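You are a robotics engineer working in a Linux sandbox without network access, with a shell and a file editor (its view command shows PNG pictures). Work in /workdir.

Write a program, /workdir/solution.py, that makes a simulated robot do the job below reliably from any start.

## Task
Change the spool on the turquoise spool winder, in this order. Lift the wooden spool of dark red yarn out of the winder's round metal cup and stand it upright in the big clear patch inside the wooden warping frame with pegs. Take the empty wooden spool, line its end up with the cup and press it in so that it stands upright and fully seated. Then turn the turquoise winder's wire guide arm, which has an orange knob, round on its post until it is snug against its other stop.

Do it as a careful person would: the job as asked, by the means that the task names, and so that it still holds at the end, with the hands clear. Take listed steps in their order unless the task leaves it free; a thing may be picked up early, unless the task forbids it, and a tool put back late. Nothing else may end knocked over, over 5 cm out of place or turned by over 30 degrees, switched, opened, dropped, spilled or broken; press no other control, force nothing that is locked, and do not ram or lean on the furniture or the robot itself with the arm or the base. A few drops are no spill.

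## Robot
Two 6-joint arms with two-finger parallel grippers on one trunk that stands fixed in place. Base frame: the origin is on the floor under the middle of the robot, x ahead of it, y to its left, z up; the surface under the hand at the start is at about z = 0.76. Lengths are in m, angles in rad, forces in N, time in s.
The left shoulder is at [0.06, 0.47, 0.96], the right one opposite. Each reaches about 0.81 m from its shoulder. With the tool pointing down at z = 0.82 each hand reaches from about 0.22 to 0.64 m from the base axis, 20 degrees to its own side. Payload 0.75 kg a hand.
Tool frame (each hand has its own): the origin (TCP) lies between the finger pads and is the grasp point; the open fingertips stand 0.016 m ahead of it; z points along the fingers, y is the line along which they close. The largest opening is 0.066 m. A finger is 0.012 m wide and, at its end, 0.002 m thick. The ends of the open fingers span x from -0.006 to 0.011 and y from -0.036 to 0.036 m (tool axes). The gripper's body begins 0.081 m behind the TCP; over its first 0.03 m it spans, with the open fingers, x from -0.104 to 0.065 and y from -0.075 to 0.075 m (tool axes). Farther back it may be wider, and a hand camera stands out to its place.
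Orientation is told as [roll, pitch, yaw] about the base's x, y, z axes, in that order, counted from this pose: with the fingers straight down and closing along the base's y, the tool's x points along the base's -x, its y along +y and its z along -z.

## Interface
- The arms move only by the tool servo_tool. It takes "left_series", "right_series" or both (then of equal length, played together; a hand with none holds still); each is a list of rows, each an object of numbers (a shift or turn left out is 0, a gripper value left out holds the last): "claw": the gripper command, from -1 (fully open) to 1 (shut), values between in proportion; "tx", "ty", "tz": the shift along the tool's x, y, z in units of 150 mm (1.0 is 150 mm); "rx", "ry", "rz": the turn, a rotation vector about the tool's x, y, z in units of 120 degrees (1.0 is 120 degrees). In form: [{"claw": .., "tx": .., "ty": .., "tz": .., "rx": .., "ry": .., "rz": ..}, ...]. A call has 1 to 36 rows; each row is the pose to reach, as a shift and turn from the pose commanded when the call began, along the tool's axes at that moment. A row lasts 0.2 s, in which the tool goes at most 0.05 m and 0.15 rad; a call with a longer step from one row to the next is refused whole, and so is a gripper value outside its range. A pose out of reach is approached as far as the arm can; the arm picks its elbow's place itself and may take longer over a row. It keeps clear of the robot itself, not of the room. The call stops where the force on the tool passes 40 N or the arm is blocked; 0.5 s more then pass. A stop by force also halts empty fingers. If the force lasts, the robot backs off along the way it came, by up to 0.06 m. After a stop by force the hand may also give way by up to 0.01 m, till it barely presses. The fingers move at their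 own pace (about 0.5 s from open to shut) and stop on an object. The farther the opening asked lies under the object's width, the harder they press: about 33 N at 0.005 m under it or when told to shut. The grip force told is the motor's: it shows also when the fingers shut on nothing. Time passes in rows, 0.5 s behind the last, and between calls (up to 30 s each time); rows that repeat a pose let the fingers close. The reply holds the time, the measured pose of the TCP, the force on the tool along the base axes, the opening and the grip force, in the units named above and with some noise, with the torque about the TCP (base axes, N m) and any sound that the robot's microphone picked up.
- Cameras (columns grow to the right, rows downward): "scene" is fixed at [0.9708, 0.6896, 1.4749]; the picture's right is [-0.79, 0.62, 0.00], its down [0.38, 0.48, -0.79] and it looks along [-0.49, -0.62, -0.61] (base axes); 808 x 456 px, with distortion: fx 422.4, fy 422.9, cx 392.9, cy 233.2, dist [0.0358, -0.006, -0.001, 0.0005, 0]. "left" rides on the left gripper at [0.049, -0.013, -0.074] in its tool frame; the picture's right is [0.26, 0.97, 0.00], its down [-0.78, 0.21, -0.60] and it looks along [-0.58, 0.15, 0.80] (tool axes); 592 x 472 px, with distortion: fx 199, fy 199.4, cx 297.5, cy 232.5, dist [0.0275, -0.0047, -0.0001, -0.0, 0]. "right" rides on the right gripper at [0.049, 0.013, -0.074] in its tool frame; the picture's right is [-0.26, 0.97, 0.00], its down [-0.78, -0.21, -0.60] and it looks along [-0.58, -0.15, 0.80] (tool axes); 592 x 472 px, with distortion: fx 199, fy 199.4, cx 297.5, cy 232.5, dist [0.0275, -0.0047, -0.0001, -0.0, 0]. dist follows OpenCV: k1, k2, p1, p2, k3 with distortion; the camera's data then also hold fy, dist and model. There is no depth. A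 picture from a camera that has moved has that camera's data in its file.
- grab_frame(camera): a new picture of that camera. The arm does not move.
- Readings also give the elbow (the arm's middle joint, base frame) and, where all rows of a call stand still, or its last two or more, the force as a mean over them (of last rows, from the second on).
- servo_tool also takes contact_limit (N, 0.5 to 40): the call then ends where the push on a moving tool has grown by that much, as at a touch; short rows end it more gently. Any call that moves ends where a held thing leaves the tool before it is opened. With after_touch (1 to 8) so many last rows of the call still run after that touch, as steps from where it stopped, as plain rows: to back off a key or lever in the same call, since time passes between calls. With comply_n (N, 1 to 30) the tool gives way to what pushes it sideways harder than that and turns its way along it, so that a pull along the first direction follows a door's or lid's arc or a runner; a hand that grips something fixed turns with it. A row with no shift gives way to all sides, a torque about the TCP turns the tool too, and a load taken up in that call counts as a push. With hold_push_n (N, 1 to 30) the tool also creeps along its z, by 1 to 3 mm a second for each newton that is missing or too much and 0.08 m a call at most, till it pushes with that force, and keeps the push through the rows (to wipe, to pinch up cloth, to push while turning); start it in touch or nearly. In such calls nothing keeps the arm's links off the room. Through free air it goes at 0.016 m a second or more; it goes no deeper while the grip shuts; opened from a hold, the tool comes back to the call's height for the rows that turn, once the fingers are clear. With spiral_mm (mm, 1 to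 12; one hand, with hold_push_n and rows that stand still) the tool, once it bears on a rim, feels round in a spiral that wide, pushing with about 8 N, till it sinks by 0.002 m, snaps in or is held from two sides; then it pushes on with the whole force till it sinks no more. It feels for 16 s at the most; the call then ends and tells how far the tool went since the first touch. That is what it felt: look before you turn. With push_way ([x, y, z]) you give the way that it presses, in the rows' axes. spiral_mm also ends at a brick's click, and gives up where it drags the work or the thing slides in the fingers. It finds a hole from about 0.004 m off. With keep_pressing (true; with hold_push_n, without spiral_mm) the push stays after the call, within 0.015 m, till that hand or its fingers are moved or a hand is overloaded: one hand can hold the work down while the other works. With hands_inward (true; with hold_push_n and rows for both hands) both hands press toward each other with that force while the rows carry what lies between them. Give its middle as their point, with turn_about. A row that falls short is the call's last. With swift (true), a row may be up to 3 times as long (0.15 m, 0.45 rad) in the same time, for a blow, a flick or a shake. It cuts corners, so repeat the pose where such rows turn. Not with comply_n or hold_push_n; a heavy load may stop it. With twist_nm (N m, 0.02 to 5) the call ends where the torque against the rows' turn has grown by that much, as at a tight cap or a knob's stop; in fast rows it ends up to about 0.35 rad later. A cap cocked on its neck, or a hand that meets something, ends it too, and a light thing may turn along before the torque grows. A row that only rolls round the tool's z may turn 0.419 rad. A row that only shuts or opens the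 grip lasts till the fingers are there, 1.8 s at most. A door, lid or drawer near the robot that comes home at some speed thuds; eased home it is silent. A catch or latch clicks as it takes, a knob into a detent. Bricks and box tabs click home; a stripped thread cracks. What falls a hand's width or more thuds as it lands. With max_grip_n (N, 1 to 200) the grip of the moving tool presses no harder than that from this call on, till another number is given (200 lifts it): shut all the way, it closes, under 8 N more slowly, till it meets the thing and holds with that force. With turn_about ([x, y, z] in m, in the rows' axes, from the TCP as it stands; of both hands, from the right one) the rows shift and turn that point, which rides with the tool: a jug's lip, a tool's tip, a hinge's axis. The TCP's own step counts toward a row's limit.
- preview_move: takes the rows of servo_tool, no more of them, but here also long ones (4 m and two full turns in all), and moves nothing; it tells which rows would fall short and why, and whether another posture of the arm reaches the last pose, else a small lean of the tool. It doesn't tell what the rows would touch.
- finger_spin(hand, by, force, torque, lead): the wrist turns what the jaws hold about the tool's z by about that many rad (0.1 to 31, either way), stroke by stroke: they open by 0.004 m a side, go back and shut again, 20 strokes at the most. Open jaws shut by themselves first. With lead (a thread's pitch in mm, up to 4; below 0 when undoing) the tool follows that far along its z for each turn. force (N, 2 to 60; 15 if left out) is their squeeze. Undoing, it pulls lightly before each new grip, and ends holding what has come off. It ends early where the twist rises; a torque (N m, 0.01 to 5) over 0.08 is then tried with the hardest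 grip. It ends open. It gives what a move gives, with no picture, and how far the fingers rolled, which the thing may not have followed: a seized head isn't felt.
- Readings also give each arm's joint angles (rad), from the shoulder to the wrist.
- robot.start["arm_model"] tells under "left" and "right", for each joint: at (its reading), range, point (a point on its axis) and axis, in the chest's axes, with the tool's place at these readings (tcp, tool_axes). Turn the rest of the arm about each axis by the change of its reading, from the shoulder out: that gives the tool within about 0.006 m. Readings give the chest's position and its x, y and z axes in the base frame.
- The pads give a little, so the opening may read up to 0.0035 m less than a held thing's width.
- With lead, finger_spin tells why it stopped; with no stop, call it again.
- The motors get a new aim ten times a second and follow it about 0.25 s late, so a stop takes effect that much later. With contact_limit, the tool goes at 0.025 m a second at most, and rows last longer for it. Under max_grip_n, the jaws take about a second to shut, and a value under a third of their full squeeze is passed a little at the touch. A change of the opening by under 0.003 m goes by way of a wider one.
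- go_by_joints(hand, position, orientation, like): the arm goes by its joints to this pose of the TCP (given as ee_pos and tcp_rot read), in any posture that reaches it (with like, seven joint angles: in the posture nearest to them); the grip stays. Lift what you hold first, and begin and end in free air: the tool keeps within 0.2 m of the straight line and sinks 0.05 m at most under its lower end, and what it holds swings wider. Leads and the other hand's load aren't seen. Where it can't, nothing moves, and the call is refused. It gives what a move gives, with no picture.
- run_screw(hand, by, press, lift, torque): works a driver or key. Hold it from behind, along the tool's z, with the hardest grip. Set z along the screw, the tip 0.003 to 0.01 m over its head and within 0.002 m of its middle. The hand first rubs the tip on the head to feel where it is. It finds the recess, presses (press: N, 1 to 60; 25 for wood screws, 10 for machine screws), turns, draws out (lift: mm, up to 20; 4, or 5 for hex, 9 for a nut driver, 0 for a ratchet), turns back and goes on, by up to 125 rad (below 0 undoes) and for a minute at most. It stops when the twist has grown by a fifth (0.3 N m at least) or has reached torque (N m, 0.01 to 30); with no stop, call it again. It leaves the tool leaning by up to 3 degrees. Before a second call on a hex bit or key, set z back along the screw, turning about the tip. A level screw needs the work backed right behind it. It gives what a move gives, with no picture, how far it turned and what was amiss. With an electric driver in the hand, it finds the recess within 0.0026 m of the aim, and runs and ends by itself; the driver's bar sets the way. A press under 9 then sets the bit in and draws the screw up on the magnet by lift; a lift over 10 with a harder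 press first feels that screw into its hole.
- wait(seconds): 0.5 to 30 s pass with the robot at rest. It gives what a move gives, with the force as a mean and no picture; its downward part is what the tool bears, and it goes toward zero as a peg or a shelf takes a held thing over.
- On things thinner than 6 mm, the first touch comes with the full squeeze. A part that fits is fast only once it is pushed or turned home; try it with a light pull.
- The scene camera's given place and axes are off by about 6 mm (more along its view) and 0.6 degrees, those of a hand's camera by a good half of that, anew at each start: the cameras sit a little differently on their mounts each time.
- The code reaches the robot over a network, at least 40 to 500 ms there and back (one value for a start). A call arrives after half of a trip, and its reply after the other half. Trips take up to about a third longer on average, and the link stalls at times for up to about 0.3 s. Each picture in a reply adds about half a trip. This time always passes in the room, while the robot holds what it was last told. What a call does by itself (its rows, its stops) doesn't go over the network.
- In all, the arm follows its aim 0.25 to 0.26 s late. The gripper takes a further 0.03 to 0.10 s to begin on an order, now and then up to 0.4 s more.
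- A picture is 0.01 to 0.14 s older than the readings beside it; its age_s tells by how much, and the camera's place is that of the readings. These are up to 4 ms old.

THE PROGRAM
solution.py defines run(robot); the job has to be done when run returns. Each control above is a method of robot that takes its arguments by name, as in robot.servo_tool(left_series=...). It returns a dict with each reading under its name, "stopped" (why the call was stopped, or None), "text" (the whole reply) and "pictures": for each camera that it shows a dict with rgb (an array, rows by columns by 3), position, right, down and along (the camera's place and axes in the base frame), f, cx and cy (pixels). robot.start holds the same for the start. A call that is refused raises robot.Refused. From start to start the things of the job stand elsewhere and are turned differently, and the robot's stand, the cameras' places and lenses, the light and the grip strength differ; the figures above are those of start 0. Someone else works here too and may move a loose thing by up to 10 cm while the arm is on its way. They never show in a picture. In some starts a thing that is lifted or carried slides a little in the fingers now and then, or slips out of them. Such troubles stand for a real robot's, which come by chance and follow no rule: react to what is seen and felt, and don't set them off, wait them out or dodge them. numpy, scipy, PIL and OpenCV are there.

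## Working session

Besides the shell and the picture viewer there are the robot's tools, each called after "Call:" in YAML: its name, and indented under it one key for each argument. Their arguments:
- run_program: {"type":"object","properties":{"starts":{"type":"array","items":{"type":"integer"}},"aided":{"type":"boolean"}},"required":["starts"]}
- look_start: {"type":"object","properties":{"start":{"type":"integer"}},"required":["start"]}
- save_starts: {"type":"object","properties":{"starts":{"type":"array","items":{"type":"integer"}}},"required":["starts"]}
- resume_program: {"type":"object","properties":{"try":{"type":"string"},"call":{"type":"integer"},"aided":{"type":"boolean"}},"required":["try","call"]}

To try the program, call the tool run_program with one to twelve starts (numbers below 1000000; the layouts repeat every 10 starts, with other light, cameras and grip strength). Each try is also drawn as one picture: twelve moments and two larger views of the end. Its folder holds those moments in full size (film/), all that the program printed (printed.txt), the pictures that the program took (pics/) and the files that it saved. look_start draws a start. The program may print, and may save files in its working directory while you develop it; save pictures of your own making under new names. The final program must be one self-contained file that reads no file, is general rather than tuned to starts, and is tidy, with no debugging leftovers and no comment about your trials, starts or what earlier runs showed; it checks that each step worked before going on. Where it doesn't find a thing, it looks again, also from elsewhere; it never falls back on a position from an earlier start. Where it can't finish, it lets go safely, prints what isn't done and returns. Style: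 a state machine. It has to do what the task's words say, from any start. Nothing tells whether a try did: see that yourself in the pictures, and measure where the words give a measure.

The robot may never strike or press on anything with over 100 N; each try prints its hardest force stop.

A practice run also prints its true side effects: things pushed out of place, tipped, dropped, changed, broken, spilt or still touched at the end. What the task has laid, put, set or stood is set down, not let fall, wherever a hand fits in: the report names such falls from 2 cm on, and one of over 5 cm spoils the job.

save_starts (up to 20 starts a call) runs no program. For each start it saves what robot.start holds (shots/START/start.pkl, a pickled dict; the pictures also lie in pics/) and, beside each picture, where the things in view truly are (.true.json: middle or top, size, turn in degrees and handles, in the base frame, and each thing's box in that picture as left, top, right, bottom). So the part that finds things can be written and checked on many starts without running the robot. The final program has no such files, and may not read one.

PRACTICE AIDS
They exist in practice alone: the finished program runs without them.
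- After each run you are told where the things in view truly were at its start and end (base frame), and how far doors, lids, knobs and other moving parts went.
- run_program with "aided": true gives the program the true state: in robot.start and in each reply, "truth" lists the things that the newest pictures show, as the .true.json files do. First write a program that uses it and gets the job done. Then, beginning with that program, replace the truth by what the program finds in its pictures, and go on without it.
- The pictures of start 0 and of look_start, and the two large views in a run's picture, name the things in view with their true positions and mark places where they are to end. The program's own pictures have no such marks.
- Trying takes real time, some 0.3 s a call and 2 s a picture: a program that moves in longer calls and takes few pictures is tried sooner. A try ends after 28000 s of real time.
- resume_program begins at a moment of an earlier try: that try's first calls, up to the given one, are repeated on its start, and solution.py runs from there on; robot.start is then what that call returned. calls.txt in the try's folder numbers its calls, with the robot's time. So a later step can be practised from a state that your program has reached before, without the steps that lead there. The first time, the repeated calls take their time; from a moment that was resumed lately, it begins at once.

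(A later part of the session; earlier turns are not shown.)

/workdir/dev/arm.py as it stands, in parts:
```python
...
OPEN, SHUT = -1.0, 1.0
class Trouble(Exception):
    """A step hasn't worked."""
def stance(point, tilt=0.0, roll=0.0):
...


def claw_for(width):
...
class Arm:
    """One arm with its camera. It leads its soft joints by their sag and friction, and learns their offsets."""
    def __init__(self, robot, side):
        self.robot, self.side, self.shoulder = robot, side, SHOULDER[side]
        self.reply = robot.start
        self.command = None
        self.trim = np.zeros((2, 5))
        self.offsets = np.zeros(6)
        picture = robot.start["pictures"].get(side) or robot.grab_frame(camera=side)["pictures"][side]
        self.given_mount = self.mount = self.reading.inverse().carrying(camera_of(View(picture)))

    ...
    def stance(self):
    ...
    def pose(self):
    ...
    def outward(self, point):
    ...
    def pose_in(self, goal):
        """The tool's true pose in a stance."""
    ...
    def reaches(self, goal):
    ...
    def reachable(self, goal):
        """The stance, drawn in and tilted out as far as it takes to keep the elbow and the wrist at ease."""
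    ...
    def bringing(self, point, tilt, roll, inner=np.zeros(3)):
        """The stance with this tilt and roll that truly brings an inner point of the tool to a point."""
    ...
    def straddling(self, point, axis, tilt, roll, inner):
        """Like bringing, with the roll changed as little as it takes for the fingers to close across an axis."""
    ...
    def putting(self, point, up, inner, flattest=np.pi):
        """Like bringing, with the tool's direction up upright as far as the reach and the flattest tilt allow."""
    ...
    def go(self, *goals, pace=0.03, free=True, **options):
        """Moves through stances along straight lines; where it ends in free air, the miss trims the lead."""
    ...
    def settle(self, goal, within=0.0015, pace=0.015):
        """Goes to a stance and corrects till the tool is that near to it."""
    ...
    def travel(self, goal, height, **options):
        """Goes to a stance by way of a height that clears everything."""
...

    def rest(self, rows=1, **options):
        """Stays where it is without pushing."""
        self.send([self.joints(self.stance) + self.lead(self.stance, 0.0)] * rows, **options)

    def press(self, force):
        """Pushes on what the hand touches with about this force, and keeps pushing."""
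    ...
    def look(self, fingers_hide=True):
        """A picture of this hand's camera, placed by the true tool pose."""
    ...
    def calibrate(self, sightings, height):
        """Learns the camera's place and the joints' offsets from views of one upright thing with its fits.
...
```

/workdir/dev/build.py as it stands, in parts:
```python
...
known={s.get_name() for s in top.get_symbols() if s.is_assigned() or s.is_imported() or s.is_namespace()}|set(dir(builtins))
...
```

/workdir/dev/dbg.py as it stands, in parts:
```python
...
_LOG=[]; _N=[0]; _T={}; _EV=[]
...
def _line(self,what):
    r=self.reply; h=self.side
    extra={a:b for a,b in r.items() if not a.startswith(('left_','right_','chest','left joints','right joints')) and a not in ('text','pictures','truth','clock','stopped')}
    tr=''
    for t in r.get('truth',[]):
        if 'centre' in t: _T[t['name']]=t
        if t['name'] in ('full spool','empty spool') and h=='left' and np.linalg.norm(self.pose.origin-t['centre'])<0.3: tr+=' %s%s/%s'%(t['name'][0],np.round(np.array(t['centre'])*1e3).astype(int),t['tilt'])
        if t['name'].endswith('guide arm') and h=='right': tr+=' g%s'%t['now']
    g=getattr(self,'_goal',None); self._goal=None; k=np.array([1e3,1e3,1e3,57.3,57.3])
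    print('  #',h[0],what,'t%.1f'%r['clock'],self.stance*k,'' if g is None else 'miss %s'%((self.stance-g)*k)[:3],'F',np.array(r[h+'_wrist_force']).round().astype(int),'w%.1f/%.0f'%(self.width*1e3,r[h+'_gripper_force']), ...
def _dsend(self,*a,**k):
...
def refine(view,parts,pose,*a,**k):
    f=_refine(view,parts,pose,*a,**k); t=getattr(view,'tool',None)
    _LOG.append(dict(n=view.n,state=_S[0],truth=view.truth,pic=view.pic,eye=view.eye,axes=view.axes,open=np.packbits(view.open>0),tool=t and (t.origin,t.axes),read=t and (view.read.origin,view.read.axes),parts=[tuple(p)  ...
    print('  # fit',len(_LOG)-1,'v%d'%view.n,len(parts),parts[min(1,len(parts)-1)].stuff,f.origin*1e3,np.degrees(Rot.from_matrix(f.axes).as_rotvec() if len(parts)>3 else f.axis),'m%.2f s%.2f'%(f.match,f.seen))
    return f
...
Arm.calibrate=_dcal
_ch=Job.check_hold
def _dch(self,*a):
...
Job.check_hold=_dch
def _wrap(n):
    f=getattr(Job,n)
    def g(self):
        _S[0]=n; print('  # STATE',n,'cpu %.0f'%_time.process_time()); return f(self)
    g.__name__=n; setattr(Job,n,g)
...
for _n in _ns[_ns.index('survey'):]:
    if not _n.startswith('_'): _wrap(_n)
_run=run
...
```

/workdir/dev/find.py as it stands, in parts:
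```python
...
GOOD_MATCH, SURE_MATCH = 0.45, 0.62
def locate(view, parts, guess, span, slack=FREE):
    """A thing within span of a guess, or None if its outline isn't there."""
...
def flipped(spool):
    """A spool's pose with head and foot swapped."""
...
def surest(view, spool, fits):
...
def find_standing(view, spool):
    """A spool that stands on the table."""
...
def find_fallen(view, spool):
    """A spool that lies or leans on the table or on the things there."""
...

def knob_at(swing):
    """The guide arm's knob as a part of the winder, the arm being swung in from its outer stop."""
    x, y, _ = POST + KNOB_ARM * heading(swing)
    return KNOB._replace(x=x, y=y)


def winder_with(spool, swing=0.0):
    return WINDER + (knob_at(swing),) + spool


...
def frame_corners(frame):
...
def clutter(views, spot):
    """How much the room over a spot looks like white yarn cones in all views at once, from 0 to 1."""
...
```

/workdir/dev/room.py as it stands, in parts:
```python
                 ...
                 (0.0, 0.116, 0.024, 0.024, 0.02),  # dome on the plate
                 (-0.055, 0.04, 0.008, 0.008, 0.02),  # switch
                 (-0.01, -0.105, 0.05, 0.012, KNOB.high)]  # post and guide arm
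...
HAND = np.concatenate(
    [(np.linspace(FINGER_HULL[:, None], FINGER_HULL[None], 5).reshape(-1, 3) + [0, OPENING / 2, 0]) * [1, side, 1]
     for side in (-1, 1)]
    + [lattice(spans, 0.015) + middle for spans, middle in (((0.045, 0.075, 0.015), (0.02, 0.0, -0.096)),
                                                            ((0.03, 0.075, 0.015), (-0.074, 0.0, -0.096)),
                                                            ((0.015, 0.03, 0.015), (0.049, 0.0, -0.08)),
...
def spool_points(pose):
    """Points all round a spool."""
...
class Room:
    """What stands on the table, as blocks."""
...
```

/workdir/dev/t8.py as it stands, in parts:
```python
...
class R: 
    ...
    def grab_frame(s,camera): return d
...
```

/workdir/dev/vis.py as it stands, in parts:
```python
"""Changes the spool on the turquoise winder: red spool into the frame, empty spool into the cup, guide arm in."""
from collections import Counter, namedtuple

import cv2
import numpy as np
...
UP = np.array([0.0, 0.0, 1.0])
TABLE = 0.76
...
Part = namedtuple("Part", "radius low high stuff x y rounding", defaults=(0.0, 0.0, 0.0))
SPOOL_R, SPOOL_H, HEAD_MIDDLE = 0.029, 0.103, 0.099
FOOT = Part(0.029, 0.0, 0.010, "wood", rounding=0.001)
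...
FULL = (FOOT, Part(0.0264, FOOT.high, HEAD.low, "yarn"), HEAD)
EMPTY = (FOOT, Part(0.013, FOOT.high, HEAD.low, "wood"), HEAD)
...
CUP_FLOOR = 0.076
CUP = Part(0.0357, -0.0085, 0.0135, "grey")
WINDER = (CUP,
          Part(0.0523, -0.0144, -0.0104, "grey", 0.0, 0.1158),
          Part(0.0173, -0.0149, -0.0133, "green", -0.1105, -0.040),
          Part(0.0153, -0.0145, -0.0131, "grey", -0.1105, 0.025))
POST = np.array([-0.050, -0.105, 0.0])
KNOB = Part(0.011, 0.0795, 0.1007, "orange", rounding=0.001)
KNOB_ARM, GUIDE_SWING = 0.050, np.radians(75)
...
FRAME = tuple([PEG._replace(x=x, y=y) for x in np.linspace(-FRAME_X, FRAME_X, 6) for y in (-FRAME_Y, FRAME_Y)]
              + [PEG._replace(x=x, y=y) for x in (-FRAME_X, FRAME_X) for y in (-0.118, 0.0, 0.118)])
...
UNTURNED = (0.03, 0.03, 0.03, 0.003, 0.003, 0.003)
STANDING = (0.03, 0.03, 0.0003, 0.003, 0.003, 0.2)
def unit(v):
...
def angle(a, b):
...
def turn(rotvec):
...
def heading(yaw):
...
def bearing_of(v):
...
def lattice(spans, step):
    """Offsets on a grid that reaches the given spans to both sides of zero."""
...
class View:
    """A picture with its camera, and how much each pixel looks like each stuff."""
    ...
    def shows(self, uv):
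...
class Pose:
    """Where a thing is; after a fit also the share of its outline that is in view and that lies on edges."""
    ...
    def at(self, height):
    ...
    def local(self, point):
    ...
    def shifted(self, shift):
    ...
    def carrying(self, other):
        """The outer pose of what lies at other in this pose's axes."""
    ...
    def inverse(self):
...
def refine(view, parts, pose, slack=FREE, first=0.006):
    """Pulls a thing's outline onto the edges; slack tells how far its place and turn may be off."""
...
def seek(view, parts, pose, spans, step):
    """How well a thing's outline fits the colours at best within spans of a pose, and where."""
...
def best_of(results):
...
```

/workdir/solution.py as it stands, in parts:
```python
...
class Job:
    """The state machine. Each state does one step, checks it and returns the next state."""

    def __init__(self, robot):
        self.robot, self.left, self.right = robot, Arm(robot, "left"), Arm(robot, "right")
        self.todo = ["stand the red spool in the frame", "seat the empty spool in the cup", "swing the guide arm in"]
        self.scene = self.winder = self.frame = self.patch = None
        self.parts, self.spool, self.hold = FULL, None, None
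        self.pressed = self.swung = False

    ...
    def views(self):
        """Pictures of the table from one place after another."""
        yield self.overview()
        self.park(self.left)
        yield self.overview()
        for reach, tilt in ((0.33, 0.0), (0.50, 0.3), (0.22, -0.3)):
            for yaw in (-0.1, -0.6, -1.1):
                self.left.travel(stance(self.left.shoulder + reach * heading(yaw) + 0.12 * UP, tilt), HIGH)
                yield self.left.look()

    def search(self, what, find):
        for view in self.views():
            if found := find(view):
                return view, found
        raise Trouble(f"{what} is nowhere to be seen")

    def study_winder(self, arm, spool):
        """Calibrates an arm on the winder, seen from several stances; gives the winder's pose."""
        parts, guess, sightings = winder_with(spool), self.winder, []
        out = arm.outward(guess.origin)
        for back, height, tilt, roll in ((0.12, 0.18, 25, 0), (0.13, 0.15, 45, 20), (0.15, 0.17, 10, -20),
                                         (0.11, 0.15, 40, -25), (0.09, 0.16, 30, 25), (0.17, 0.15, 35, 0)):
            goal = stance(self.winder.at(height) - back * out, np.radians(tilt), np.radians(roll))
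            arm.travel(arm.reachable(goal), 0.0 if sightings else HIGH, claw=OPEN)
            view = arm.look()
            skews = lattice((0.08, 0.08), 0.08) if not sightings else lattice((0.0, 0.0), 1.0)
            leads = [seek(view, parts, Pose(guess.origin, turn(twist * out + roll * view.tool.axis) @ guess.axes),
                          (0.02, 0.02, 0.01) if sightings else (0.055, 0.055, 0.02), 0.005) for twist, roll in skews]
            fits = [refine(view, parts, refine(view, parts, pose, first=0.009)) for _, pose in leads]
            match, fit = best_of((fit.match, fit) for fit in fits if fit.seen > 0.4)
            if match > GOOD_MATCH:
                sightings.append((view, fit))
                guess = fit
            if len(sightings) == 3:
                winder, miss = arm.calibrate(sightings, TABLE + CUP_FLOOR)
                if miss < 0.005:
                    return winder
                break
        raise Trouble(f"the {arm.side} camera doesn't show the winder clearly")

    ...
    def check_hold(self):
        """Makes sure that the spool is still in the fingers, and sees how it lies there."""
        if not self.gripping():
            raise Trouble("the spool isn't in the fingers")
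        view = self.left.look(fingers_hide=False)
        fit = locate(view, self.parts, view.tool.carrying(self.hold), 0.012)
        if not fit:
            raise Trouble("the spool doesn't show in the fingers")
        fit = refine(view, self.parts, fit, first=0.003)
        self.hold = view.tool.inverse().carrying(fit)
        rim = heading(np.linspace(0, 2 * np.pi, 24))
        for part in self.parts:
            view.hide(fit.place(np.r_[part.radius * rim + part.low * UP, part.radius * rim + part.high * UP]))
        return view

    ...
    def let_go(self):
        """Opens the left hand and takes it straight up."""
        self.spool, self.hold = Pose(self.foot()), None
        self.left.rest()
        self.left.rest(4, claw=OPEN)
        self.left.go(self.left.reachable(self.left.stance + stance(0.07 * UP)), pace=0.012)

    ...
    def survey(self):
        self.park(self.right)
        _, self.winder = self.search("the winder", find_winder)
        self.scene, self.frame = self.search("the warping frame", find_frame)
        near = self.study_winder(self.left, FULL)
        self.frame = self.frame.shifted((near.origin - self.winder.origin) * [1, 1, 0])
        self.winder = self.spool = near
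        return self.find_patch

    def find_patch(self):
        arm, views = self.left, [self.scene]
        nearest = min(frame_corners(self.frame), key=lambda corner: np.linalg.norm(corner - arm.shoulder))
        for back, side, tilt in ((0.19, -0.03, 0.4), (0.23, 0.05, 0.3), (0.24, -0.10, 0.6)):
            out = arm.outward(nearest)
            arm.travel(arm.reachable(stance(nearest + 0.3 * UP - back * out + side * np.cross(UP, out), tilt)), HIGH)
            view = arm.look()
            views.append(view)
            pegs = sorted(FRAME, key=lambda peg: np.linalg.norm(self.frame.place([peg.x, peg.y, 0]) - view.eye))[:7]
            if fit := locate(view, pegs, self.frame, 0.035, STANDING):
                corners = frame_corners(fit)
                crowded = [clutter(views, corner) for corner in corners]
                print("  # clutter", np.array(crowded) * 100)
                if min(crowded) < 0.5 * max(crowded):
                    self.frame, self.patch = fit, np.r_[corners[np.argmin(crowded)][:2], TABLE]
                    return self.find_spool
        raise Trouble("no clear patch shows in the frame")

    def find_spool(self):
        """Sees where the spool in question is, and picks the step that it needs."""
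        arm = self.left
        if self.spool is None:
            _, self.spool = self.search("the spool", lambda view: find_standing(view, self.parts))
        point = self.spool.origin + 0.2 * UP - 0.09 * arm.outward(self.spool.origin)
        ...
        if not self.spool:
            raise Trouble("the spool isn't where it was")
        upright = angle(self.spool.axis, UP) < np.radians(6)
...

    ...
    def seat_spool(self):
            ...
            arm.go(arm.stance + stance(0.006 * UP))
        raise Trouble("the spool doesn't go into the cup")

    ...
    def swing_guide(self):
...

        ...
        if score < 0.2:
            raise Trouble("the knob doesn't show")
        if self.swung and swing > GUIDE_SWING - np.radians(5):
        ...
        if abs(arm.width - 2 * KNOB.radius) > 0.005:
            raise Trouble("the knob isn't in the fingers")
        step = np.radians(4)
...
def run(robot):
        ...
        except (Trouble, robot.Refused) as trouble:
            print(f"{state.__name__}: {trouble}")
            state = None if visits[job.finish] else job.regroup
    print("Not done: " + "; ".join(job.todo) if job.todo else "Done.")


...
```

```bash
cd /workdir/dev && export OMP_NUM_THREADS=1 && sed -i 's/(-0.055, 0.04, 0.008, 0.008, 0.02)/(-0.06, 0.045, 0.008, 0.008, 0.02)/' room.py && cat > job.py <<'E'
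from room import *
# ---
STAND, SEAT, SWING = STEPS = ("stand the red spool in the frame", "seat the empty spool in the cup",
                              "swing the guide arm to its other stop")
HIGH = TABLE + 0.275
MOST_VISITS, MOST_REPEATS = 24, 3
SEATING_FORCE = 15.0

# A spool is held by a flange. The slant is the tilt that the hand has when that flange is on top.
Grip = namedtuple("Grip", "height tilt roll")
PINCH = np.array([0.0, 0.0, -0.007])
HANDY_SLANT, FLATTEST_OVER_PEGS, MOST_LEAN = np.radians([50, 54, 13])


def slant_of(axis):
    return np.arctan2(-axis[0], -axis[2])


def grip_cost(grip, axis):
    """How awkward a grip is that has the spool's axis so in the tool; infinite if it can't be put down."""
    if abs(axis[1]) < 0.2:
        if grip.height == HEAD_MIDDLE and -42 < np.degrees(slant_of(axis)) < 90:
            return abs(slant_of(axis) - HANDY_SLANT)
        if grip.height == FOOT_MIDDLE and 48 < abs(np.degrees(slant_of(-axis))) < 95:
            return np.pi + 0.3 * abs(slant_of(-axis) - np.pi / 2)
    return np.inf


def undersides(hold):
    """The ways to put a held spool down, best first: the direction that is up then and the point that bears."""
    side = unit(np.cross(hold.axis, [0, 1, 0]))
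    side *= -np.sign(side[2])
    return (hold.axis, hold.origin), (side, hold.at(SPOOL_H / 2) - SPOOL_R * side), (-hold.axis, hold.at(SPOOL_H))


class Job:
    """The state machine. Each state does one step, checks it and returns the next state."""

    def __init__(self, robot):
        self.robot, self.left, self.right = robot, Arm(robot, "left"), Arm(robot, "right")
        self.todo, self.carried_out, self.reviewed = set(STEPS), set(), False
        self.scene = self.winder = self.frame = self.patch = None
        self.last_seen = {}
        self.step, self.hold = STAND, None

    @property
    def parts(self):
        """The model of the spool that the present step is about."""
        return FULL if self.step == STAND else EMPTY

    @property
    def spool(self):
        return self.last_seen[self.parts]

    @spool.setter
    def spool(self, pose):
        self.last_seen[self.parts] = pose

    # Looking around

    def park(self, arm):
        goal = stance([0.29, 1.1 * arm.shoulder[1], 1.1])
        if np.linalg.norm(arm.stance - goal) > 0.05:
            arm.travel(goal, HIGH)

    def overview(self):
        return View(self.robot.grab_frame(camera="scene")["pictures"]["scene"])

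    def views(self):
        """Pictures of the table from one place after another."""
        yield self.overview()
        self.park(self.left)
        yield self.overview()
        for reach, tilt in ((0.33, 0.0), (0.50, 0.3), (0.22, -0.3)):
            for yaw in (-0.1, -0.6, -1.1):
                self.left.travel(stance(self.left.shoulder + reach * heading(yaw) + 0.12 * UP, tilt), HIGH)
                yield self.left.look()

    def search(self, what, find):
        for view in self.views():
            if found := find(view):
                return view, found
        raise Trouble(f"{what} is nowhere to be seen")

    def study_winder(self, arm, spool):
        """Calibrates an arm on the winder, seen from several stances; gives the winder's pose."""
        parts, guess, sightings = winder_with(spool), self.winder, []
        out = arm.outward(guess.origin)
        for back, height, tilt, roll in ((0.12, 0.18, 25, 0), (0.13, 0.15, 45, 20), (0.15, 0.17, 10, -20),
                                         (0.11, 0.15, 40, -25), (0.09, 0.16, 30, 25), (0.17, 0.15, 35, 0)):
            goal = stance(self.winder.at(height) - back * out, np.radians(tilt), np.radians(roll))
            arm.travel(arm.reachable(goal), 0.0 if sightings else HIGH, claw=OPEN)
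            view = arm.look()
            skews = lattice((0.08, 0.08), 0.08) if not sightings else lattice((0.0, 0.0), 1.0)
            leads = [seek(view, parts, Pose(guess.origin, turn(twist * out + roll * view.tool.axis) @ guess.axes),
                          (0.02, 0.02, 0.01) if sightings else (0.055, 0.055, 0.02), 0.005) for twist, roll in skews]
            fits = [refine(view, parts, refine(view, parts, pose, first=0.009)) for _, pose in leads]
            match, fit = best_of((fit.match, fit) for fit in fits if fit.seen > 0.4)
            if match > GOOD_MATCH:
                sightings.append((view, fit))
                guess = fit
            if len(sightings) == 3:
                winder, miss = arm.calibrate(sightings, TABLE + CUP_FLOOR)
                if miss < 0.005:
                    return winder
                break
        raise Trouble(f"the {arm.side} camera doesn't show the winder clearly")

    def inspect(self, guess):
        """Takes a close look at where the spool may be; gives its pose, or None if it isn't around there."""
        arm, middle = self.left, np.maximum(guess.at(SPOOL_H / 2), [-np.inf, -np.inf, TABLE + SPOOL_H / 2])
        goal = arm.reachable(arm.bringing(middle + 0.15 * UP - 0.09 * arm.outward(middle), np.radians(30), 0.0))
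        arm.travel(goal, HIGH if np.linalg.norm((goal - arm.stance)[:2]) > 0.13 else goal[2], claw=OPEN)
        view = arm.look()
        fit = locate(view, self.parts, guess, 0.025)
        return (fit and surest(view, self.parts, [fit])) or find_spool(view, self.parts)

    def room(self):
        """What is in the way of the present step's spool."""
        return Room(self.winder, self.frame, self.patch, self.last_seen[EMPTY if self.step == STAND else FULL])

    def in_place(self):
        """Whether the spool stands where it belongs."""
        place, off = (self.patch, [0.03, 0.03, 0.01]) if self.step == STAND else (self.winder.origin, 0.006)
        return angle(self.spool.axis, UP) < np.radians(5) and np.all(np.abs(self.spool.origin - place) < off)

    # Handling a spool

    def at_grip(self, grip, away=0.0):
        """The stance of the left hand at a grip, or so far back on the way to it."""
        arm, axis = self.left, self.spool.axis
        goal = arm.straddling(self.spool.at(grip.height), axis, grip.tilt, grip.roll, abs(axis[2]) * PINCH)
        _, across, along = arm.pose_in(goal).axes.T
        return goal + stance(away * unit(UP - across[2] * across - along))

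    def choose_grip(self):
        """The handiest grip on the spool for which the hand has reach and room."""
        arm, room, options = self.left, self.room(), []
        tilts = np.radians(np.arange(-40, 71, 5)) - arm.offsets[1:4].sum()
        for grip in starmap(Grip, product((HEAD_MIDDLE, FOOT_MIDDLE), tilts, (0.0, -2.1, 2.1))):
            goal = self.at_grip(grip)
            cost = grip_cost(grip, self.spool.axis @ arm.pose_in(goal).axes) + 0.05 * abs(goal[4])
            if cost < np.inf and arm.reaches(goal):
                way = np.linspace(goal, self.at_grip(grip, 0.055), 4)
                clearance = min(room.clearance(arm.pose_in(step)) for step in way)
                if clearance > 0.003:
                    options.append((20 * min(clearance, 0.012) - cost, grip))
        if not options:
            raise Trouble("the hand can't get at the spool")
        return best_of(options)[1]

    def gripping(self):
        return self.hold is not None and 0.012 < self.left.width < 0.062

    def see_hold(self):
        """Sees how the spool lies in the fingers, where it may have slid and swivelled; tells whether it shows."""
        if not self.gripping():
            raise Trouble("the spool isn't in the fingers")
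        view, fits = self.left.look(fingers_hide=False), []
        for swivel in np.radians([0, -15, 15, -30, 30, -45, 45, -60, 60, -75, -90]):
            guess = view.tool.carrying(Pose(np.zeros(3), turn([0, swivel, 0]))).carrying(self.hold)
            if fit := locate(view, self.parts, guess, 0.018):
                fits.append(refine(view, self.parts, fit, first=0.003))
                if fit.match > SURE_MATCH:
                    break
        if fits:
            fit = max(fits, key=lambda fit: fit.match)
            other = refine(view, self.parts, flipped(fit), first=0.003)
            self.hold = view.tool.inverse().carrying(other if other.match > fit.match + 0.06 else fit)
        self.spool = view.tool.carrying(self.hold)
        return bool(fits)

    def check_hold(self):
        if not self.see_hold():
            raise Trouble("the spool doesn't show in the fingers")

    def foot_at(self, point, flattest=np.pi):
        """The stance that has the held spool upright with its foot at a point."""
        goal = self.left.putting(point, self.hold.axis, self.hold.origin, flattest)
        if not self.left.reaches(goal) or angle(self.left.pose_in(goal).axes @ self.hold.axis, UP) > MOST_LEAN:
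            raise Trouble("the spool sits badly in the fingers")
        return goal

    def resting_stance(self):
        """The stance that puts the held spool down on the freest bit of table beside the winder."""
        arm, room = self.left, self.room()
        spots = [np.r_[arm.shoulder[:2], TABLE] + reach * heading(yaw)
                 for reach in (0.42, 0.39, 0.45) for yaw in np.arange(-0.1, -0.85, -0.1)]
        for up, inner in undersides(self.hold):
            options = []
            for goal in filter(arm.reaches, (arm.putting(spot, up, inner, np.pi / 2) for spot in spots)):
                tool = arm.pose_in(goal)
                if room.clearance(tool) > 0.0 and angle(tool.axes @ up, UP) < MOST_LEAN:
                    gaps = room.gap(spool_points(tool.carrying(self.hold))), room.gap(tool.place(HAND))
                    options.append((min(gaps[0], 2 * gaps[1], 0.1), goal))
            gap, goal = best_of(options)
            if gap > 0.01:
                return goal
        raise Trouble("there is no room to put the spool down")

    def lower(self, goal):
        """Goes down from a stance in short steps till something bears the spool."""
        for drop in np.arange(0.005, 0.05, 0.005):
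            step = goal - stance(drop * UP)
            self.left.go(step, free=False)
            if self.left.stance[2] - step[2] > 0.0055 or not self.gripping():
                return
        raise Trouble("nothing bears the spool")

    def let_go(self):
        """Opens the left hand and takes it straight up."""
        self.spool, self.hold = self.left.pose.carrying(self.hold), None
        self.left.rest()
        self.left.rest(4, claw=OPEN)
        self.left.rise()

    # States

    def survey(self):
        """Finds the things of the job, and calibrates the left arm on the winder."""
        self.park(self.right)
        _, self.winder = self.search("the winder", find_winder)
        _, empty = self.search("the empty spool", lambda view: find_standing(view, EMPTY))
        self.scene, frame = self.search("the warping frame", find_frame)
        near = self.study_winder(self.left, FULL)
        skew = (near.origin - self.winder.origin) * [1, 1, 0]
        self.winder, self.frame, self.last_seen = near, frame.shifted(skew), {FULL: near, EMPTY: empty.shifted(skew)}
        return self.find_patch

    def find_patch(self):
        """Looks into the frame for the corner that is clear of yarn cones."""
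        arm, views = self.left, [self.scene]
        nearest = min(frame_corners(self.frame), key=lambda corner: np.linalg.norm(corner - arm.shoulder))
        out = arm.outward(nearest)
        for back, side, tilt in ((0.19, -0.03, 0.4), (0.23, 0.05, 0.3), (0.24, -0.10, 0.6)):
            arm.travel(arm.reachable(stance(nearest + 0.3 * UP - back * out + side * np.cross(UP, out), tilt)), HIGH)
            view = arm.look()
            views.append(view)
            pegs = sorted(FRAME, key=lambda peg: np.linalg.norm(self.frame.place([peg.x, peg.y, 0]) - view.eye))[:7]
            if fit := locate(view, pegs, self.frame, 0.035, STANDING):
                corners = frame_corners(fit)
                crowded = [clutter(views, corner) for corner in corners]
                if min(crowded) < 0.5 * max(crowded):
                    self.frame, self.patch = fit, np.r_[corners[np.argmin(crowded)][:2], TABLE]
                    return self.next_step
        raise Trouble("no clear patch shows in the frame")

    def next_step(self):
        """Takes up the first step that isn't done."""
        if not self.todo:
            return self.finish if self.reviewed else self.review
        self.step = min(self.todo, key=STEPS.index)
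        return self.reach_guide if self.step == SWING else self.check_spool

    def check_spool(self):
        """Sees where the spool is: its step is done if it was put in its place and stands there."""
        fit = self.inspect(self.spool)
        if not fit:
            _, fit = self.search("the spool", lambda view: (guess := find_spool(view, self.parts)) and self.inspect(guess))
        self.spool = fit
        if self.step in self.carried_out and self.in_place():
            self.todo.discard(self.step)
            return self.next_step
        self.carried_out.discard(self.step)
        return self.take_spool

    def take_spool(self):
        """Grips the spool, looking again on the way to it, and lifts it."""
        arm, grip = self.left, self.choose_grip()

        def look_again(span):
            fit = locate(arm.look(), self.parts, self.spool, span)
            if not fit:
                raise Trouble("the spool isn't where it was")
            self.spool = fit

        arm.travel(arm.reachable(self.at_grip(grip, 0.055)), arm.stance[2])
        look_again(0.015)
        arm.settle(self.at_grip(grip), 0.003)
        look_again(0.008)
        if np.linalg.norm((self.at_grip(grip) - arm.stance)[:3]) > 0.002:
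            arm.settle(self.at_grip(grip))
        self.hold = arm.pose.inverse().carrying(self.spool)
        arm.rest(4, claw=SHUT)
        self.check_hold()
        arm.go(arm.stance + stance(0.034 * UP), pace=0.006)
        self.check_hold()
        if abs(slant_of(self.hold.axis) - HANDY_SLANT) > np.radians(8):
            return self.rest_spool
        return self.stand_spool if self.step == STAND else self.seat_spool

    def rest_spool(self):
        """Puts the spool down on free table, so that it can be gripped anew."""
        arm = self.left
        self.see_hold()
        arm.travel(arm.reachable(self.resting_stance() + stance(0.06 * UP)), HIGH, pace=0.025)
        self.see_hold()
        over = self.resting_stance() + stance(0.012 * UP)
        arm.travel(over, arm.stance[2], pace=0.015)
        self.lower(over)
        self.let_go()
        return self.check_spool

    def stand_spool(self):
        """Carries the red spool over the pegs and sets it down in the clear patch."""
        arm, out = self.left, self.left.outward(self.patch)

        def over(height, back=0.0):
            return self.foot_at(self.patch + height * UP - back * out, FLATTEST_OVER_PEGS)

        arm.travel(over(0.175, 0.08), HIGH, pace=0.025)
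        self.check_hold()
        arm.go(over(0.07), over(0.035), pace=0.015)
        self.check_hold()
        arm.settle(over(0.015), 0.003)
        self.lower(over(0.015))
        self.check_hold()
        if self.spool.origin[2] > TABLE + 0.012:
            raise Trouble("the spool doesn't get down to the table")
        self.let_go()
        self.carried_out.add(STAND)
        return self.check_spool

    def seat_spool(self):
        """Lowers the empty spool into the cup, trying the likeliest spots in turn, and presses it home."""
        arm = self.left
        arm.travel(self.foot_at(self.winder.at(0.045)), HIGH - 0.03, pace=0.025)
        spots = self.winder.origin + lattice((0.008, 0.008, 0.0), 0.0005)
        chance = np.exp(-np.linalg.norm(spots - self.winder.origin, axis=1) / 0.0015)
        for _ in range(15):
            self.check_hold()
            over = self.foot_at(spots[np.argmax(chance)] + (CUP.high + 0.007) * UP)
            arm.settle(over, 0.0012)
            self.lower(over)
            self.check_hold()
            if self.winder.local(self.spool.origin)[2] < CUP.high / 2:
                arm.press(-SEATING_FORCE * UP)
                self.let_go()
                self.carried_out.add(SEAT)
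                return self.check_spool
            tried = arm.pose_in(over).place(self.hold.origin)
            chance *= 1 - 0.95 * np.exp(-(np.linalg.norm((spots - tried)[:, :2], axis=1) / 0.002) ** 4)
            arm.go(arm.stance + stance(0.008 * UP))
        raise Trouble("the spool doesn't go into the cup")

    def reach_guide(self):
        """Makes way for the right arm and calibrates it on the winder."""
        self.park(self.left)
        self.guide = self.study_winder(self.right, EMPTY)
        return self.check_guide

    def at_knob(self, swing, height=0.0):
        """The stance of the right hand on or over the knob, turned along with the guide arm."""
        point = self.guide.place(POST + KNOB_ARM * heading(swing) + (0.094 + height) * UP)
        roll = bearing_of(point - self.right.shoulder) - bearing_of(self.guide.axes[:, 0]) - GUIDE_SWING / 2
        return self.right.bringing(point, 0.0, (roll + np.pi / 2) % np.pi - np.pi / 2 + GUIDE_SWING / 2 - swing)

    def check_guide(self):
        """Sees how far the guide arm is swung: the step is done if it was taken to its stop and is there."""
        arm = self.right
        arm.travel(self.at_knob(0.0, 0.06) - stance(0.03 * self.guide.axes[:, 0]), TABLE + 0.23, claw=OPEN)
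        view = arm.look()
        self.guide = locate(view, WINDER + EMPTY, self.guide, 0.012, UNTURNED) or self.guide
        score, self.swing = guide_swing(view, self.guide, EMPTY)
        if score < 0.2:
            raise Trouble("the knob doesn't show")
        if SWING not in self.carried_out:
            return self.swing_guide
        if self.swing < GUIDE_SWING - np.radians(4):
            self.carried_out.discard(SWING)
            raise Trouble("the guide arm is short of its stop")
        self.todo.discard(SWING)
        return self.next_step

    def swing_guide(self):
        """Takes the knob lightly and leads it round the post till the stop is heard or felt."""
        arm, step = self.right, np.radians(4)
        arm.go(self.at_knob(self.swing, 0.035), claw=claw_for(0.045))
        arm.settle(self.at_knob(self.swing), 0.002)
        arm.rest(8, claw=SHUT, max_grip_n=12)
        if abs(arm.width - 2 * KNOB.radius) > 0.005:
            raise Trouble("the knob isn't in the fingers")
        arm.go(*map(self.at_knob, np.linspace(self.swing, max(self.swing, GUIDE_SWING - 2 * step), 14)[1:]), free=False)
        for swing in GUIDE_SWING + step * np.arange(-1, 4):
            heard = "click" in str(arm.reply.get("heard"))
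            arm.go(self.at_knob(swing), free=False)
            if heard or np.linalg.norm((arm.stance - self.at_knob(swing))[:2]) > 0.005:
                break
        arm.rest(4, claw=OFF_KNOB)
        arm.rise()
        self.carried_out.add(SWING)
        return self.check_guide

    def review(self):
        """With the hands clear, sees whether both spools are still where they were put."""
        self.finish()
        view, self.reviewed = self.overview(), True
        for step, parts in ((STAND, FULL), (SEAT, EMPTY)):
            if not locate(view, parts, self.last_seen[parts], 0.04, UNTURNED):
                self.todo.add(step)
        return self.next_step

    def regroup(self):
        """After trouble: frees the hands and goes on from what is known."""
        if self.gripping():
            return self.rest_spool
        self.hold = None
        for arm, claw in ((self.left, OPEN), (self.right, OFF_KNOB)):
            if arm.stance[2] < TABLE + 0.22:
                arm.rest(4, claw=claw)
                arm.rise()
        return self.survey if self.patch is None else self.next_step

    def give_up(self):
        """Puts down what is held and takes the hands clear, as far as that still works."""
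        for state in (self.rest_spool,) * self.gripping() + (self.regroup, self.finish):
            try:
                state()
            except (Trouble, self.robot.Refused) as trouble:
                print(f"{state.__name__}: {trouble}")

    def finish(self):
        self.park(self.right)
        self.park(self.left)


def run(robot):
    job, visits, troubles = Job(robot), Counter(), Counter()
    state = job.survey
    while state:
        visits[state] += 1
        try:
            state = state() if visits[state] <= MOST_VISITS else job.give_up
        except (Trouble, robot.Refused) as trouble:
            print(f"{state.__name__}: {trouble}")
            troubles[job.step, state] += 1
            state = job.regroup if troubles[job.step, state] <= MOST_REPEATS else job.give_up
    print("Not done: " + "; ".join(sorted(job.todo, key=STEPS.index)) if job.todo else "Done.")
E
python3 - <<'E'
s=open('vis.py').read()
s=s.replace("from collections import Counter, namedtuple\n","from collections import Counter, namedtuple\nfrom itertools import product, starmap\n")
s=s.replace("SPOOL_R, SPOOL_H, HEAD_MIDDLE = 0.029, 0.103, 0.099","SPOOL_R, SPOOL_H, FOOT_MIDDLE, HEAD_MIDDLE = 0.029, 0.103, 0.005, 0.099")
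open('vis.py','w').write(s)
s=open('find.py').read()
s=s.replace('''def knob_at''','''def find_spool(view, spool):
    return find_standing(view, spool) or find_fallen(view, spool)


def knob_at''')
s=s.replace('''def winder_with(spool, swing=0.0):
    return WINDER + (knob_at(swing),) + spool''','''def winder_with(spool):
    return WINDER + (knob_at(0.0),) + spool''')
open('find.py','w').write(s)
s=open('arm.py').read()
s=s.replace('''    def rest(self''','''    def rise(self):
        self.go(self.reachable(self.stance + stance(0.07 * UP)), pace=0.012)

    def rest(self''')
open('arm.py','w').write(s)
s=open('job.py').read()
s=s.replace("SEATING_FORCE = 15.0\n","SEATING_FORCE = 15.0\nOFF_KNOB = claw_for(0.04)\n")
s=s.replace("        self.last_seen = {}\n","        self.guide, self.swing = None, 0.0  # the winder as the right arm finds it, and its guide arm's angle\n        self.last_seen = {}\n")
open('job.py','w').write(s)
s=open('dbg.py').read()
a=s.index("_ch=Job.check_hold"); b=s.index("def _wrap")
s=s[:a]+'''_ch=Job.see_hold
def _dch(self,*a):
    v=_ch(self,*a); h=min((self.hold.at(HEAD_MIDDLE),self.hold.at(FOOT_MIDDLE)),key=np.linalg.norm); print('  # HOLD',h*1e3,'tilt %.0f side %.0f m%.2f'%(np.degrees(slant_of(self.hold.axis)),np.degrees(self.hold.axis[1]),self.hold.match*v)); return v
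Job.see_hold=_dch
_cg=Job.choose_grip
def _dcg(self):
    print('  # SPOOL',self.spool.at(0.0515)*1e3,'lean %.0f to %.0f m%.2f'%(np.degrees(angle(self.spool.axis,UP)),np.degrees(bearing_of(self.spool.axis)),self.spool.match))
    _LOG[-1]['job']=dict(winder=vars(self.winder),frame=vars(self.frame),patch=self.patch,step=self.step,seen={k[1].stuff:vars(v) for k,v in self.last_seen.items()},offsets=self.left.offsets)
    g=_cg(self); s=self.at_grip(g); t=self.left.pose_in(s)
    print('  # GRIP %s t%.0f r%.0f slant %.0f gap %.0f'%('head' if g.height>0.05 else 'foot',np.degrees(s[3]),np.degrees(s[4]),np.degrees(slant_of(self.spool.axis@t.axes)),1e3*self.room().clearance(t))); return g
Job.choose_grip=_dcg
_lo=Job.lower
def _dlo(self,g):
    _lo(self,g); print('  # TAP',self.left.pose.carrying(self.hold).origin*1e3,'gap %.0f'%(1e3*self.room().clearance(self.left.pose)))
Job.lower=_dlo
_gs=guide_swing
def guide_swing(*a):
    r=_gs(*a); print('  # GUIDE %.2f %.0f'%(r[0],np.degrees(r[1]))); return r
'''+s[b:]
s=s.replace("if not _n.startswith('_'): _wrap(_n)","if not _n.startswith('_') and _n!='at_knob': _wrap(_n)")
s=s.replace("    print('  # fit',len","    if f.match>0.4 and _sys._getframe(1).f_code.co_name not in ('find_fallen',): print('  # fit',len")
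s=s.replace("r['stopped'] or '',extra or '',tr)","(r['stopped'] or '')[:60],{a:b for a,b in extra.items() if not a.startswith('stopped')} or '',tr)")
open('dbg.py','w').write(s)
E
cat > sm.sh <<'E'
for d in /workdir/runs/$1_*$2; do echo "== $(basename $d)"; grep "^HOLD\|^TAP\|^GUIDE\|^GRIP\|^SPOOL\|^DROP\|^[a-z_]*: \|^Done\|^Not done" $d/trace.txt | sed 's/HOLD //; s/tilt //; s/side //; s/\(\.[0-9][0-9]\)[0-9]*/\1/g; s/\([0-9]\)\.[0-9]\? *\([] ]\)/\1\2/g' | cut -c1-90 | tr '\n' ';'; echo; done
E
python3 build.py dbg.py
```

```text
ATTR? _goal
```

Call:
run_program:
  starts: [21]
  aided: true

```text
start 21: the program ran to its end; ended at 190 s after 88 calls; force stops 0; side effects: none; picture: runs/014_start21/film.png
truly, at the start (base frame, m): full spool middle [0.43, -0.08, 0.887], turned -90.0 degrees; space inside the warping board top [0.7, 0.32, 0.76], turned -90.0 degrees; empty spool middle [0.319, 0.22, 0.811], turned -79.0 degrees; spool winder chuck top [0.43, -0.08, 0.836], turned -90.0 degrees; spool winder guide arm middle [0.405, -0.185, 0.89], turned to 0.0 degrees (shut 0.0, open 75.0); spool winder run key middle [0.32, -0.12, 0.824], slid to -0.0 (shut 0.0, open 0.002); counter zero key middle [0.32, -0.055, 0.824], slid to -0.0 (shut 0.0, open 0.002); spool winder chuck middle [0.43, -0.08, 0.835], turned to -0.0 degrees (shut 0.0, open 360.0); spool winder middle [0.39, -0.05, 0.808], turned -90.0 degrees; spool winder cord middle [0.429, -0.358, 0.769]; taut yarn hank middle [0.576, 0.2, 0.813], turned -90.0 degrees; spool winder plug middle [0.573, -0.42, 0.78], turned -88.0 degrees
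truly, at the end (base frame, m): full spool middle [0.711, 0.32, 0.812], turned -48.0 degrees; empty spool middle [0.429, -0.081, 0.887], turned -90.0 degrees; spool winder chuck top [0.43, -0.08, 0.836], turned -90.0 degrees; spool winder guide arm middle [0.387, -0.161, 0.89], turned to 75.0 degrees (shut 0.0, open 75.0); spool winder cord middle [0.429, -0.358, 0.769]; spool winder plug middle [0.573, -0.42, 0.78], turned -88.0 degrees
truly, parts that move: spool winder guide arm turns from 0 (shut) to 75 (open) degrees: 0 at the start, 0 to 75 on the way, 75 at the end; spool winder run key slides from 0 (shut) to 2 (open) mm: -0 at the start, -0 to -0 on the way, -0 at the end; counter zero key slides from 0 (shut) to 2 (open) mm: -0 at the start, -0 to -0 on the way, -0 at the end; spool winder chuck turns from 0 (shut) to 360 (open) degrees: -0 at the start, -5.4 to -0 on the way, -5.2 at the end
Done.
```

```bash
cd /workdir/dev && sh sm.sh 014; grep STATE ../runs/014_start21/trace.txt | tr '\n' ' ' | sed 's/STATE //g'
```

```text
== 014_start21
SPOOL [444 -72 885] lean 1 to 127 m0.89;GRIP head t49 r-2 slant 49 gap 61;[-1 0 -6] 50 -0 m0.88;[-1 0 -6] 50 -0 m0.90;[1 0 -11] 47 -0 m0.96;[2 0 -18] 47 0 m0.95;TAP [716 334 760] gap 12;[2 0 -18] 47 0 m0.96;SPOOL [326 227 811] lean 0 to -54 m0.99;GRIP head t49 r-0 slant 50 gap 22;[1 0 -6] 50 0 m0.89;[1 0 -6] 50 0 m0.89;[1 0 -6] 50 0 m0.87;TAP [445 -74 836] gap 59;[1 0 -6] 51 0 m0.88;GUIDE 0.94 -1;GUIDE 0.88 75;Done.;
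survey cpu 1 find_patch cpu 11 next_step cpu 11 check_spool cpu 11 take_spool cpu 11 stand_spool cpu 13 check_spool cpu 14 next_step cpu 14 check_spool cpu 14 take_spool cpu 15 seat_spool cpu 17 check_spool cpu 18 next_step cpu 18 reach_guide cpu 18 check_guide cpu 22 swing_guide cpu 22 check_guide cpu 23 next_step cpu 23 review cpu 23 finish cpu 23 next_step cpu 23 finish cpu 23 
```

```bash
cd /workdir/dev && cat > drop.py <<'E'
# ---
_DROPS={'stand_spool':1,'seat_spool':1}
_send2=Arm.send
def _dropsend(self,commands,*a,**k):
    if _DROPS.get(_S[0]) and len(commands)>10:
        _DROPS[_S[0]]-=1; rng=np.random.default_rng(int(abs(self.offsets[3])*1e4)+len(_S[0]))
        n=int(rng.integers(2,len(commands)-5)); print('  # DROP',n,'of',len(commands)-5)
        real=self.robot
        class R:
            def servo_tool(s,left_series):
                for r in left_series[-2:]: r['claw']=-1.0
                return real.servo_tool(left_series=left_series)
        self.robot=R()
        try: _send2(self,commands[:n+1])
        except Trouble: pass
        self.robot=real; self.rest(4,claw=SHUT)
        raise Trouble('induced drop')
    return _send2(self,commands,*a,**k)
Arm.send=_dropsend
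_ji=Job.__init__
def _dji(self,r): _ji(self,r); self.todo.discard(SWING)
Job.__init__=_dji
E
python3 build.py dbg.py drop.py
```

```text
ATTR? _goal
```

Call:
run_program:
  starts: [30,31,32,33]
  aided: true

```text
start 30: the program ran to its end; ended at 97 s after 41 calls; force stops 0; side effects: full spool tipped; full spool was dropped, not set down; full spool was not pressed home; picture: runs/015_start30/film.png
truly, at the start (base frame, m): full spool middle [0.48, -0.08, 0.887], turned -90.0 degrees; space inside the warping board top [0.75, 0.32, 0.76], turned -90.0 degrees; empty spool middle [0.391, 0.205, 0.811], turned -180.0 degrees; spool winder chuck top [0.48, -0.08, 0.836], turned -90.0 degrees; spool winder guide arm middle [0.455, -0.185, 0.89], turned to 0.0 degrees (shut 0.0, open 75.0); spool winder run key middle [0.37, -0.12, 0.824], slid to -0.0 (shut 0.0, open 0.002); counter zero key middle [0.37, -0.055, 0.824], slid to -0.0 (shut 0.0, open 0.002); spool winder chuck middle [0.48, -0.08, 0.835], turned to -0.0 degrees (shut 0.0, open 360.0); spool winder middle [0.44, -0.05, 0.808], turned -90.0 degrees; spool winder cord middle [0.479, -0.358, 0.769]
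truly, at the end (base frame, m): full spool middle [0.623, -0.218, 0.789], turned -140.0 degrees; space inside the warping board top [0.75, 0.32, 0.76], turned -90.0 degrees; empty spool middle [0.391, 0.205, 0.811], turned -180.0 degrees; spool winder chuck top [0.48, -0.08, 0.836], turned -90.0 degrees; spool winder guide arm middle [0.455, -0.185, 0.89], turned to 0.0 degrees (shut 0.0, open 75.0); spool winder cord middle [0.479, -0.358, 0.769]
truly, parts that move: spool winder guide arm turns from 0 (shut) to 75 (open) degrees: 0 at the start, 0 to 0 on the way, 0 at the end; spool winder run key slides from 0 (shut) to 2 (open) mm: -0 at the start, -0 to -0 on the way, -0 at the end; counter zero key slides from 0 (shut) to 2 (open) mm: -0 at the start, -0 to -0 on the way, -0 at the end; spool winder chuck turns from 0 (shut) to 360 (open) degrees: -0 at the start, -3.5 to 0.5 on the way, -3.5 at the end
stand_spool: induced drop
take_spool: the hand can't get at the spool
take_spool: the hand can't get at the spool
take_spool: the hand can't get at the spool
take_spool: the hand can't get at the spool
Not done: stand the red spool in the frame; seat the empty spool in the cup

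start 31: the program ran to its end; ended at 134 s after 46 calls; force stops 0; side effects: full spool tipped; full spool was dropped, not set down; full spool was not pressed home; picture: runs/015_start31/film.png
truly, at the start (base frame, m): full spool middle [0.43, -0.08, 0.887], turned -90.0 degrees; space inside the warping board top [0.7, 0.32, 0.76], turned -90.0 degrees; empty spool middle [0.319, 0.22, 0.811], turned -79.0 degrees; spool winder chuck top [0.43, -0.08, 0.836], turned -90.0 degrees; spool winder guide arm middle [0.405, -0.185, 0.89], turned to 0.0 degrees (shut 0.0, open 75.0); spool winder run key middle [0.32, -0.12, 0.824], slid to -0.0 (shut 0.0, open 0.002); counter zero key middle [0.32, -0.055, 0.824], slid to -0.0 (shut 0.0, open 0.002); spool winder chuck middle [0.43, -0.08, 0.835], turned to -0.0 degrees (shut 0.0, open 360.0); spool winder middle [0.39, -0.05, 0.808], turned -90.0 degrees; taut yarn hank middle [0.576, 0.2, 0.813], turned -90.0 degrees; spool winder cord middle [0.429, -0.358, 0.769]
truly, at the end (base frame, m): full spool middle [0.397, 0.161, 0.789], turned 67.0 degrees; space inside the warping board top [0.7, 0.32, 0.76], turned -90.0 degrees; empty spool middle [0.319, 0.22, 0.811], turned -79.0 degrees; spool winder chuck top [0.43, -0.08, 0.836], turned -90.0 degrees; spool winder guide arm middle [0.405, -0.185, 0.89], turned to 0.0 degrees (shut 0.0, open 75.0); spool winder cord middle [0.429, -0.358, 0.769]; spool winder plug middle [0.573, -0.42, 0.78], turned -88.0 degrees
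truly, parts that move: spool winder guide arm turns from 0 (shut) to 75 (open) degrees: 0 at the start, 0 to 0 on the way, 0 at the end; spool winder run key slides from 0 (shut) to 2 (open) mm: -0 at the start, -0 to -0 on the way, -0 at the end; counter zero key slides from 0 (shut) to 2 (open) mm: -0 at the start, -0 to -0 on the way, -0 at the end; spool winder chuck turns from 0 (shut) to 360 (open) degrees: -0 at the start, -0.2 to -0 on the way, -0.2 at the end
stand_spool: induced drop
take_spool: the hand can't get at the spool
take_spool: the hand can't get at the spool
take_spool: the hand can't get at the spool
take_spool: the hand can't get at the spool
Not done: stand the red spool in the frame; seat the empty spool in the cup

start 32: the program ran to its end; ended at 397 s after 150 calls; force stops 0; side effects: full spool tipped; picture: runs/015_start32/film.png
truly, at the start (base frame, m): full spool middle [0.43, -0.08, 0.887], turned -90.0 degrees; space inside the warping board top [0.7, 0.32, 0.76], turned -90.0 degrees; empty spool middle [0.319, 0.213, 0.811], turned 25.0 degrees; spool winder chuck top [0.43, -0.08, 0.836], turned -90.0 degrees; spool winder guide arm middle [0.405, -0.185, 0.89], turned to 0.0 degrees (shut 0.0, open 75.0); counter zero key middle [0.32, -0.055, 0.824], slid to -0.0 (shut 0.0, open 0.002); spool winder run key middle [0.32, -0.12, 0.824], slid to -0.0 (shut 0.0, open 0.002); spool winder chuck middle [0.43, -0.08, 0.835], turned to -0.0 degrees (shut 0.0, open 360.0); spool winder middle [0.39, -0.05, 0.808], turned -90.0 degrees; taut yarn hank middle [0.576, 0.2, 0.813], turned -90.0 degrees
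truly, at the end (base frame, m): full spool middle [0.712, 0.322, 0.812], turned -137.0 degrees; space inside the warping board top [0.7, 0.32, 0.76], turned -90.0 degrees; empty spool middle [0.429, -0.08, 0.887], turned 15.0 degrees; spool winder chuck top [0.43, -0.08, 0.836], turned -90.0 degrees; spool winder guide arm middle [0.405, -0.185, 0.89], turned to 0.0 degrees (shut 0.0, open 75.0); spool winder cord middle [0.429, -0.358, 0.769]; spool winder plug middle [0.573, -0.42, 0.78], turned -88.0 degrees
truly, parts that move: spool winder guide arm turns from 0 (shut) to 75 (open) degrees: 0 at the start, 0 to 0 on the way, 0 at the end; counter zero key slides from 0 (shut) to 2 (open) mm: -0 at the start, -0 to -0 on the way, -0 at the end; spool winder run key slides from 0 (shut) to 2 (open) mm: -0 at the start, -0 to -0 on the way, -0 at the end; spool winder chuck turns from 0 (shut) to 360 (open) degrees: -0 at the start, -1.3 to 1.5 on the way, -1.2 at the end
stand_spool: induced drop
seat_spool: induced drop
Done.

start 33: the program ran to its end; ended at 211 s after 92 calls; force stops 0; side effects: none; picture: runs/015_start33/film.png
truly, at the start (base frame, m): full spool middle [0.43, -0.08, 0.887], turned -90.0 degrees; space inside the warping board top [0.7, 0.32, 0.76], turned -90.0 degrees; empty spool middle [0.385, 0.16, 0.811], turned 101.0 degrees; spool winder chuck top [0.43, -0.08, 0.836], turned -90.0 degrees; spool winder guide arm middle [0.405, -0.185, 0.89], turned to 0.0 degrees (shut 0.0, open 75.0); spool winder run key middle [0.32, -0.12, 0.824], slid to -0.0 (shut 0.0, open 0.002); counter zero key middle [0.32, -0.055, 0.824], slid to -0.0 (shut 0.0, open 0.002); spool winder chuck middle [0.43, -0.08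, 0.835], turned to -0.0 degrees (shut 0.0, open 360.0); spool winder middle [0.39, -0.05, 0.808], turned -90.0 degrees; spool winder cord middle [0.429, -0.358, 0.769]; taut yarn hank middle [0.576, 0.2, 0.813], turned -90.0 degrees
truly, at the end (base frame, m): full spool middle [0.711, 0.32, 0.812], turned -44.0 degrees; space inside the warping board top [0.7, 0.32, 0.76], turned -90.0 degrees; empty spool middle [0.43, -0.081, 0.887], turned 176.0 degrees; spool winder chuck top [0.43, -0.08, 0.836], turned -90.0 degrees; spool winder guide arm middle [0.405, -0.185, 0.89], turned to 0.0 degrees (shut 0.0, open 75.0); spool winder cord middle [0.429, -0.358, 0.769]; spool winder plug middle [0.573, -0.42, 0.78], turned -88.0 degrees
truly, parts that move: spool winder guide arm turns from 0 (shut) to 75 (open) degrees: 0 at the start, 0 to 0 on the way, 0 at the end; spool winder run key slides from 0 (shut) to 2 (open) mm: -0 at the start, -0 to -0 on the way, -0 at the end; counter zero key slides from 0 (shut) to 2 (open) mm: -0 at the start, -0 to -0 on the way, -0 at the end; spool winder chuck turns from 0 (shut) to 360 (open) degrees: -0 at the start, -1.8 to 2.9 on the way, 0.3 at the end
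stand_spool: induced drop
seat_spool: induced drop
Done.
```

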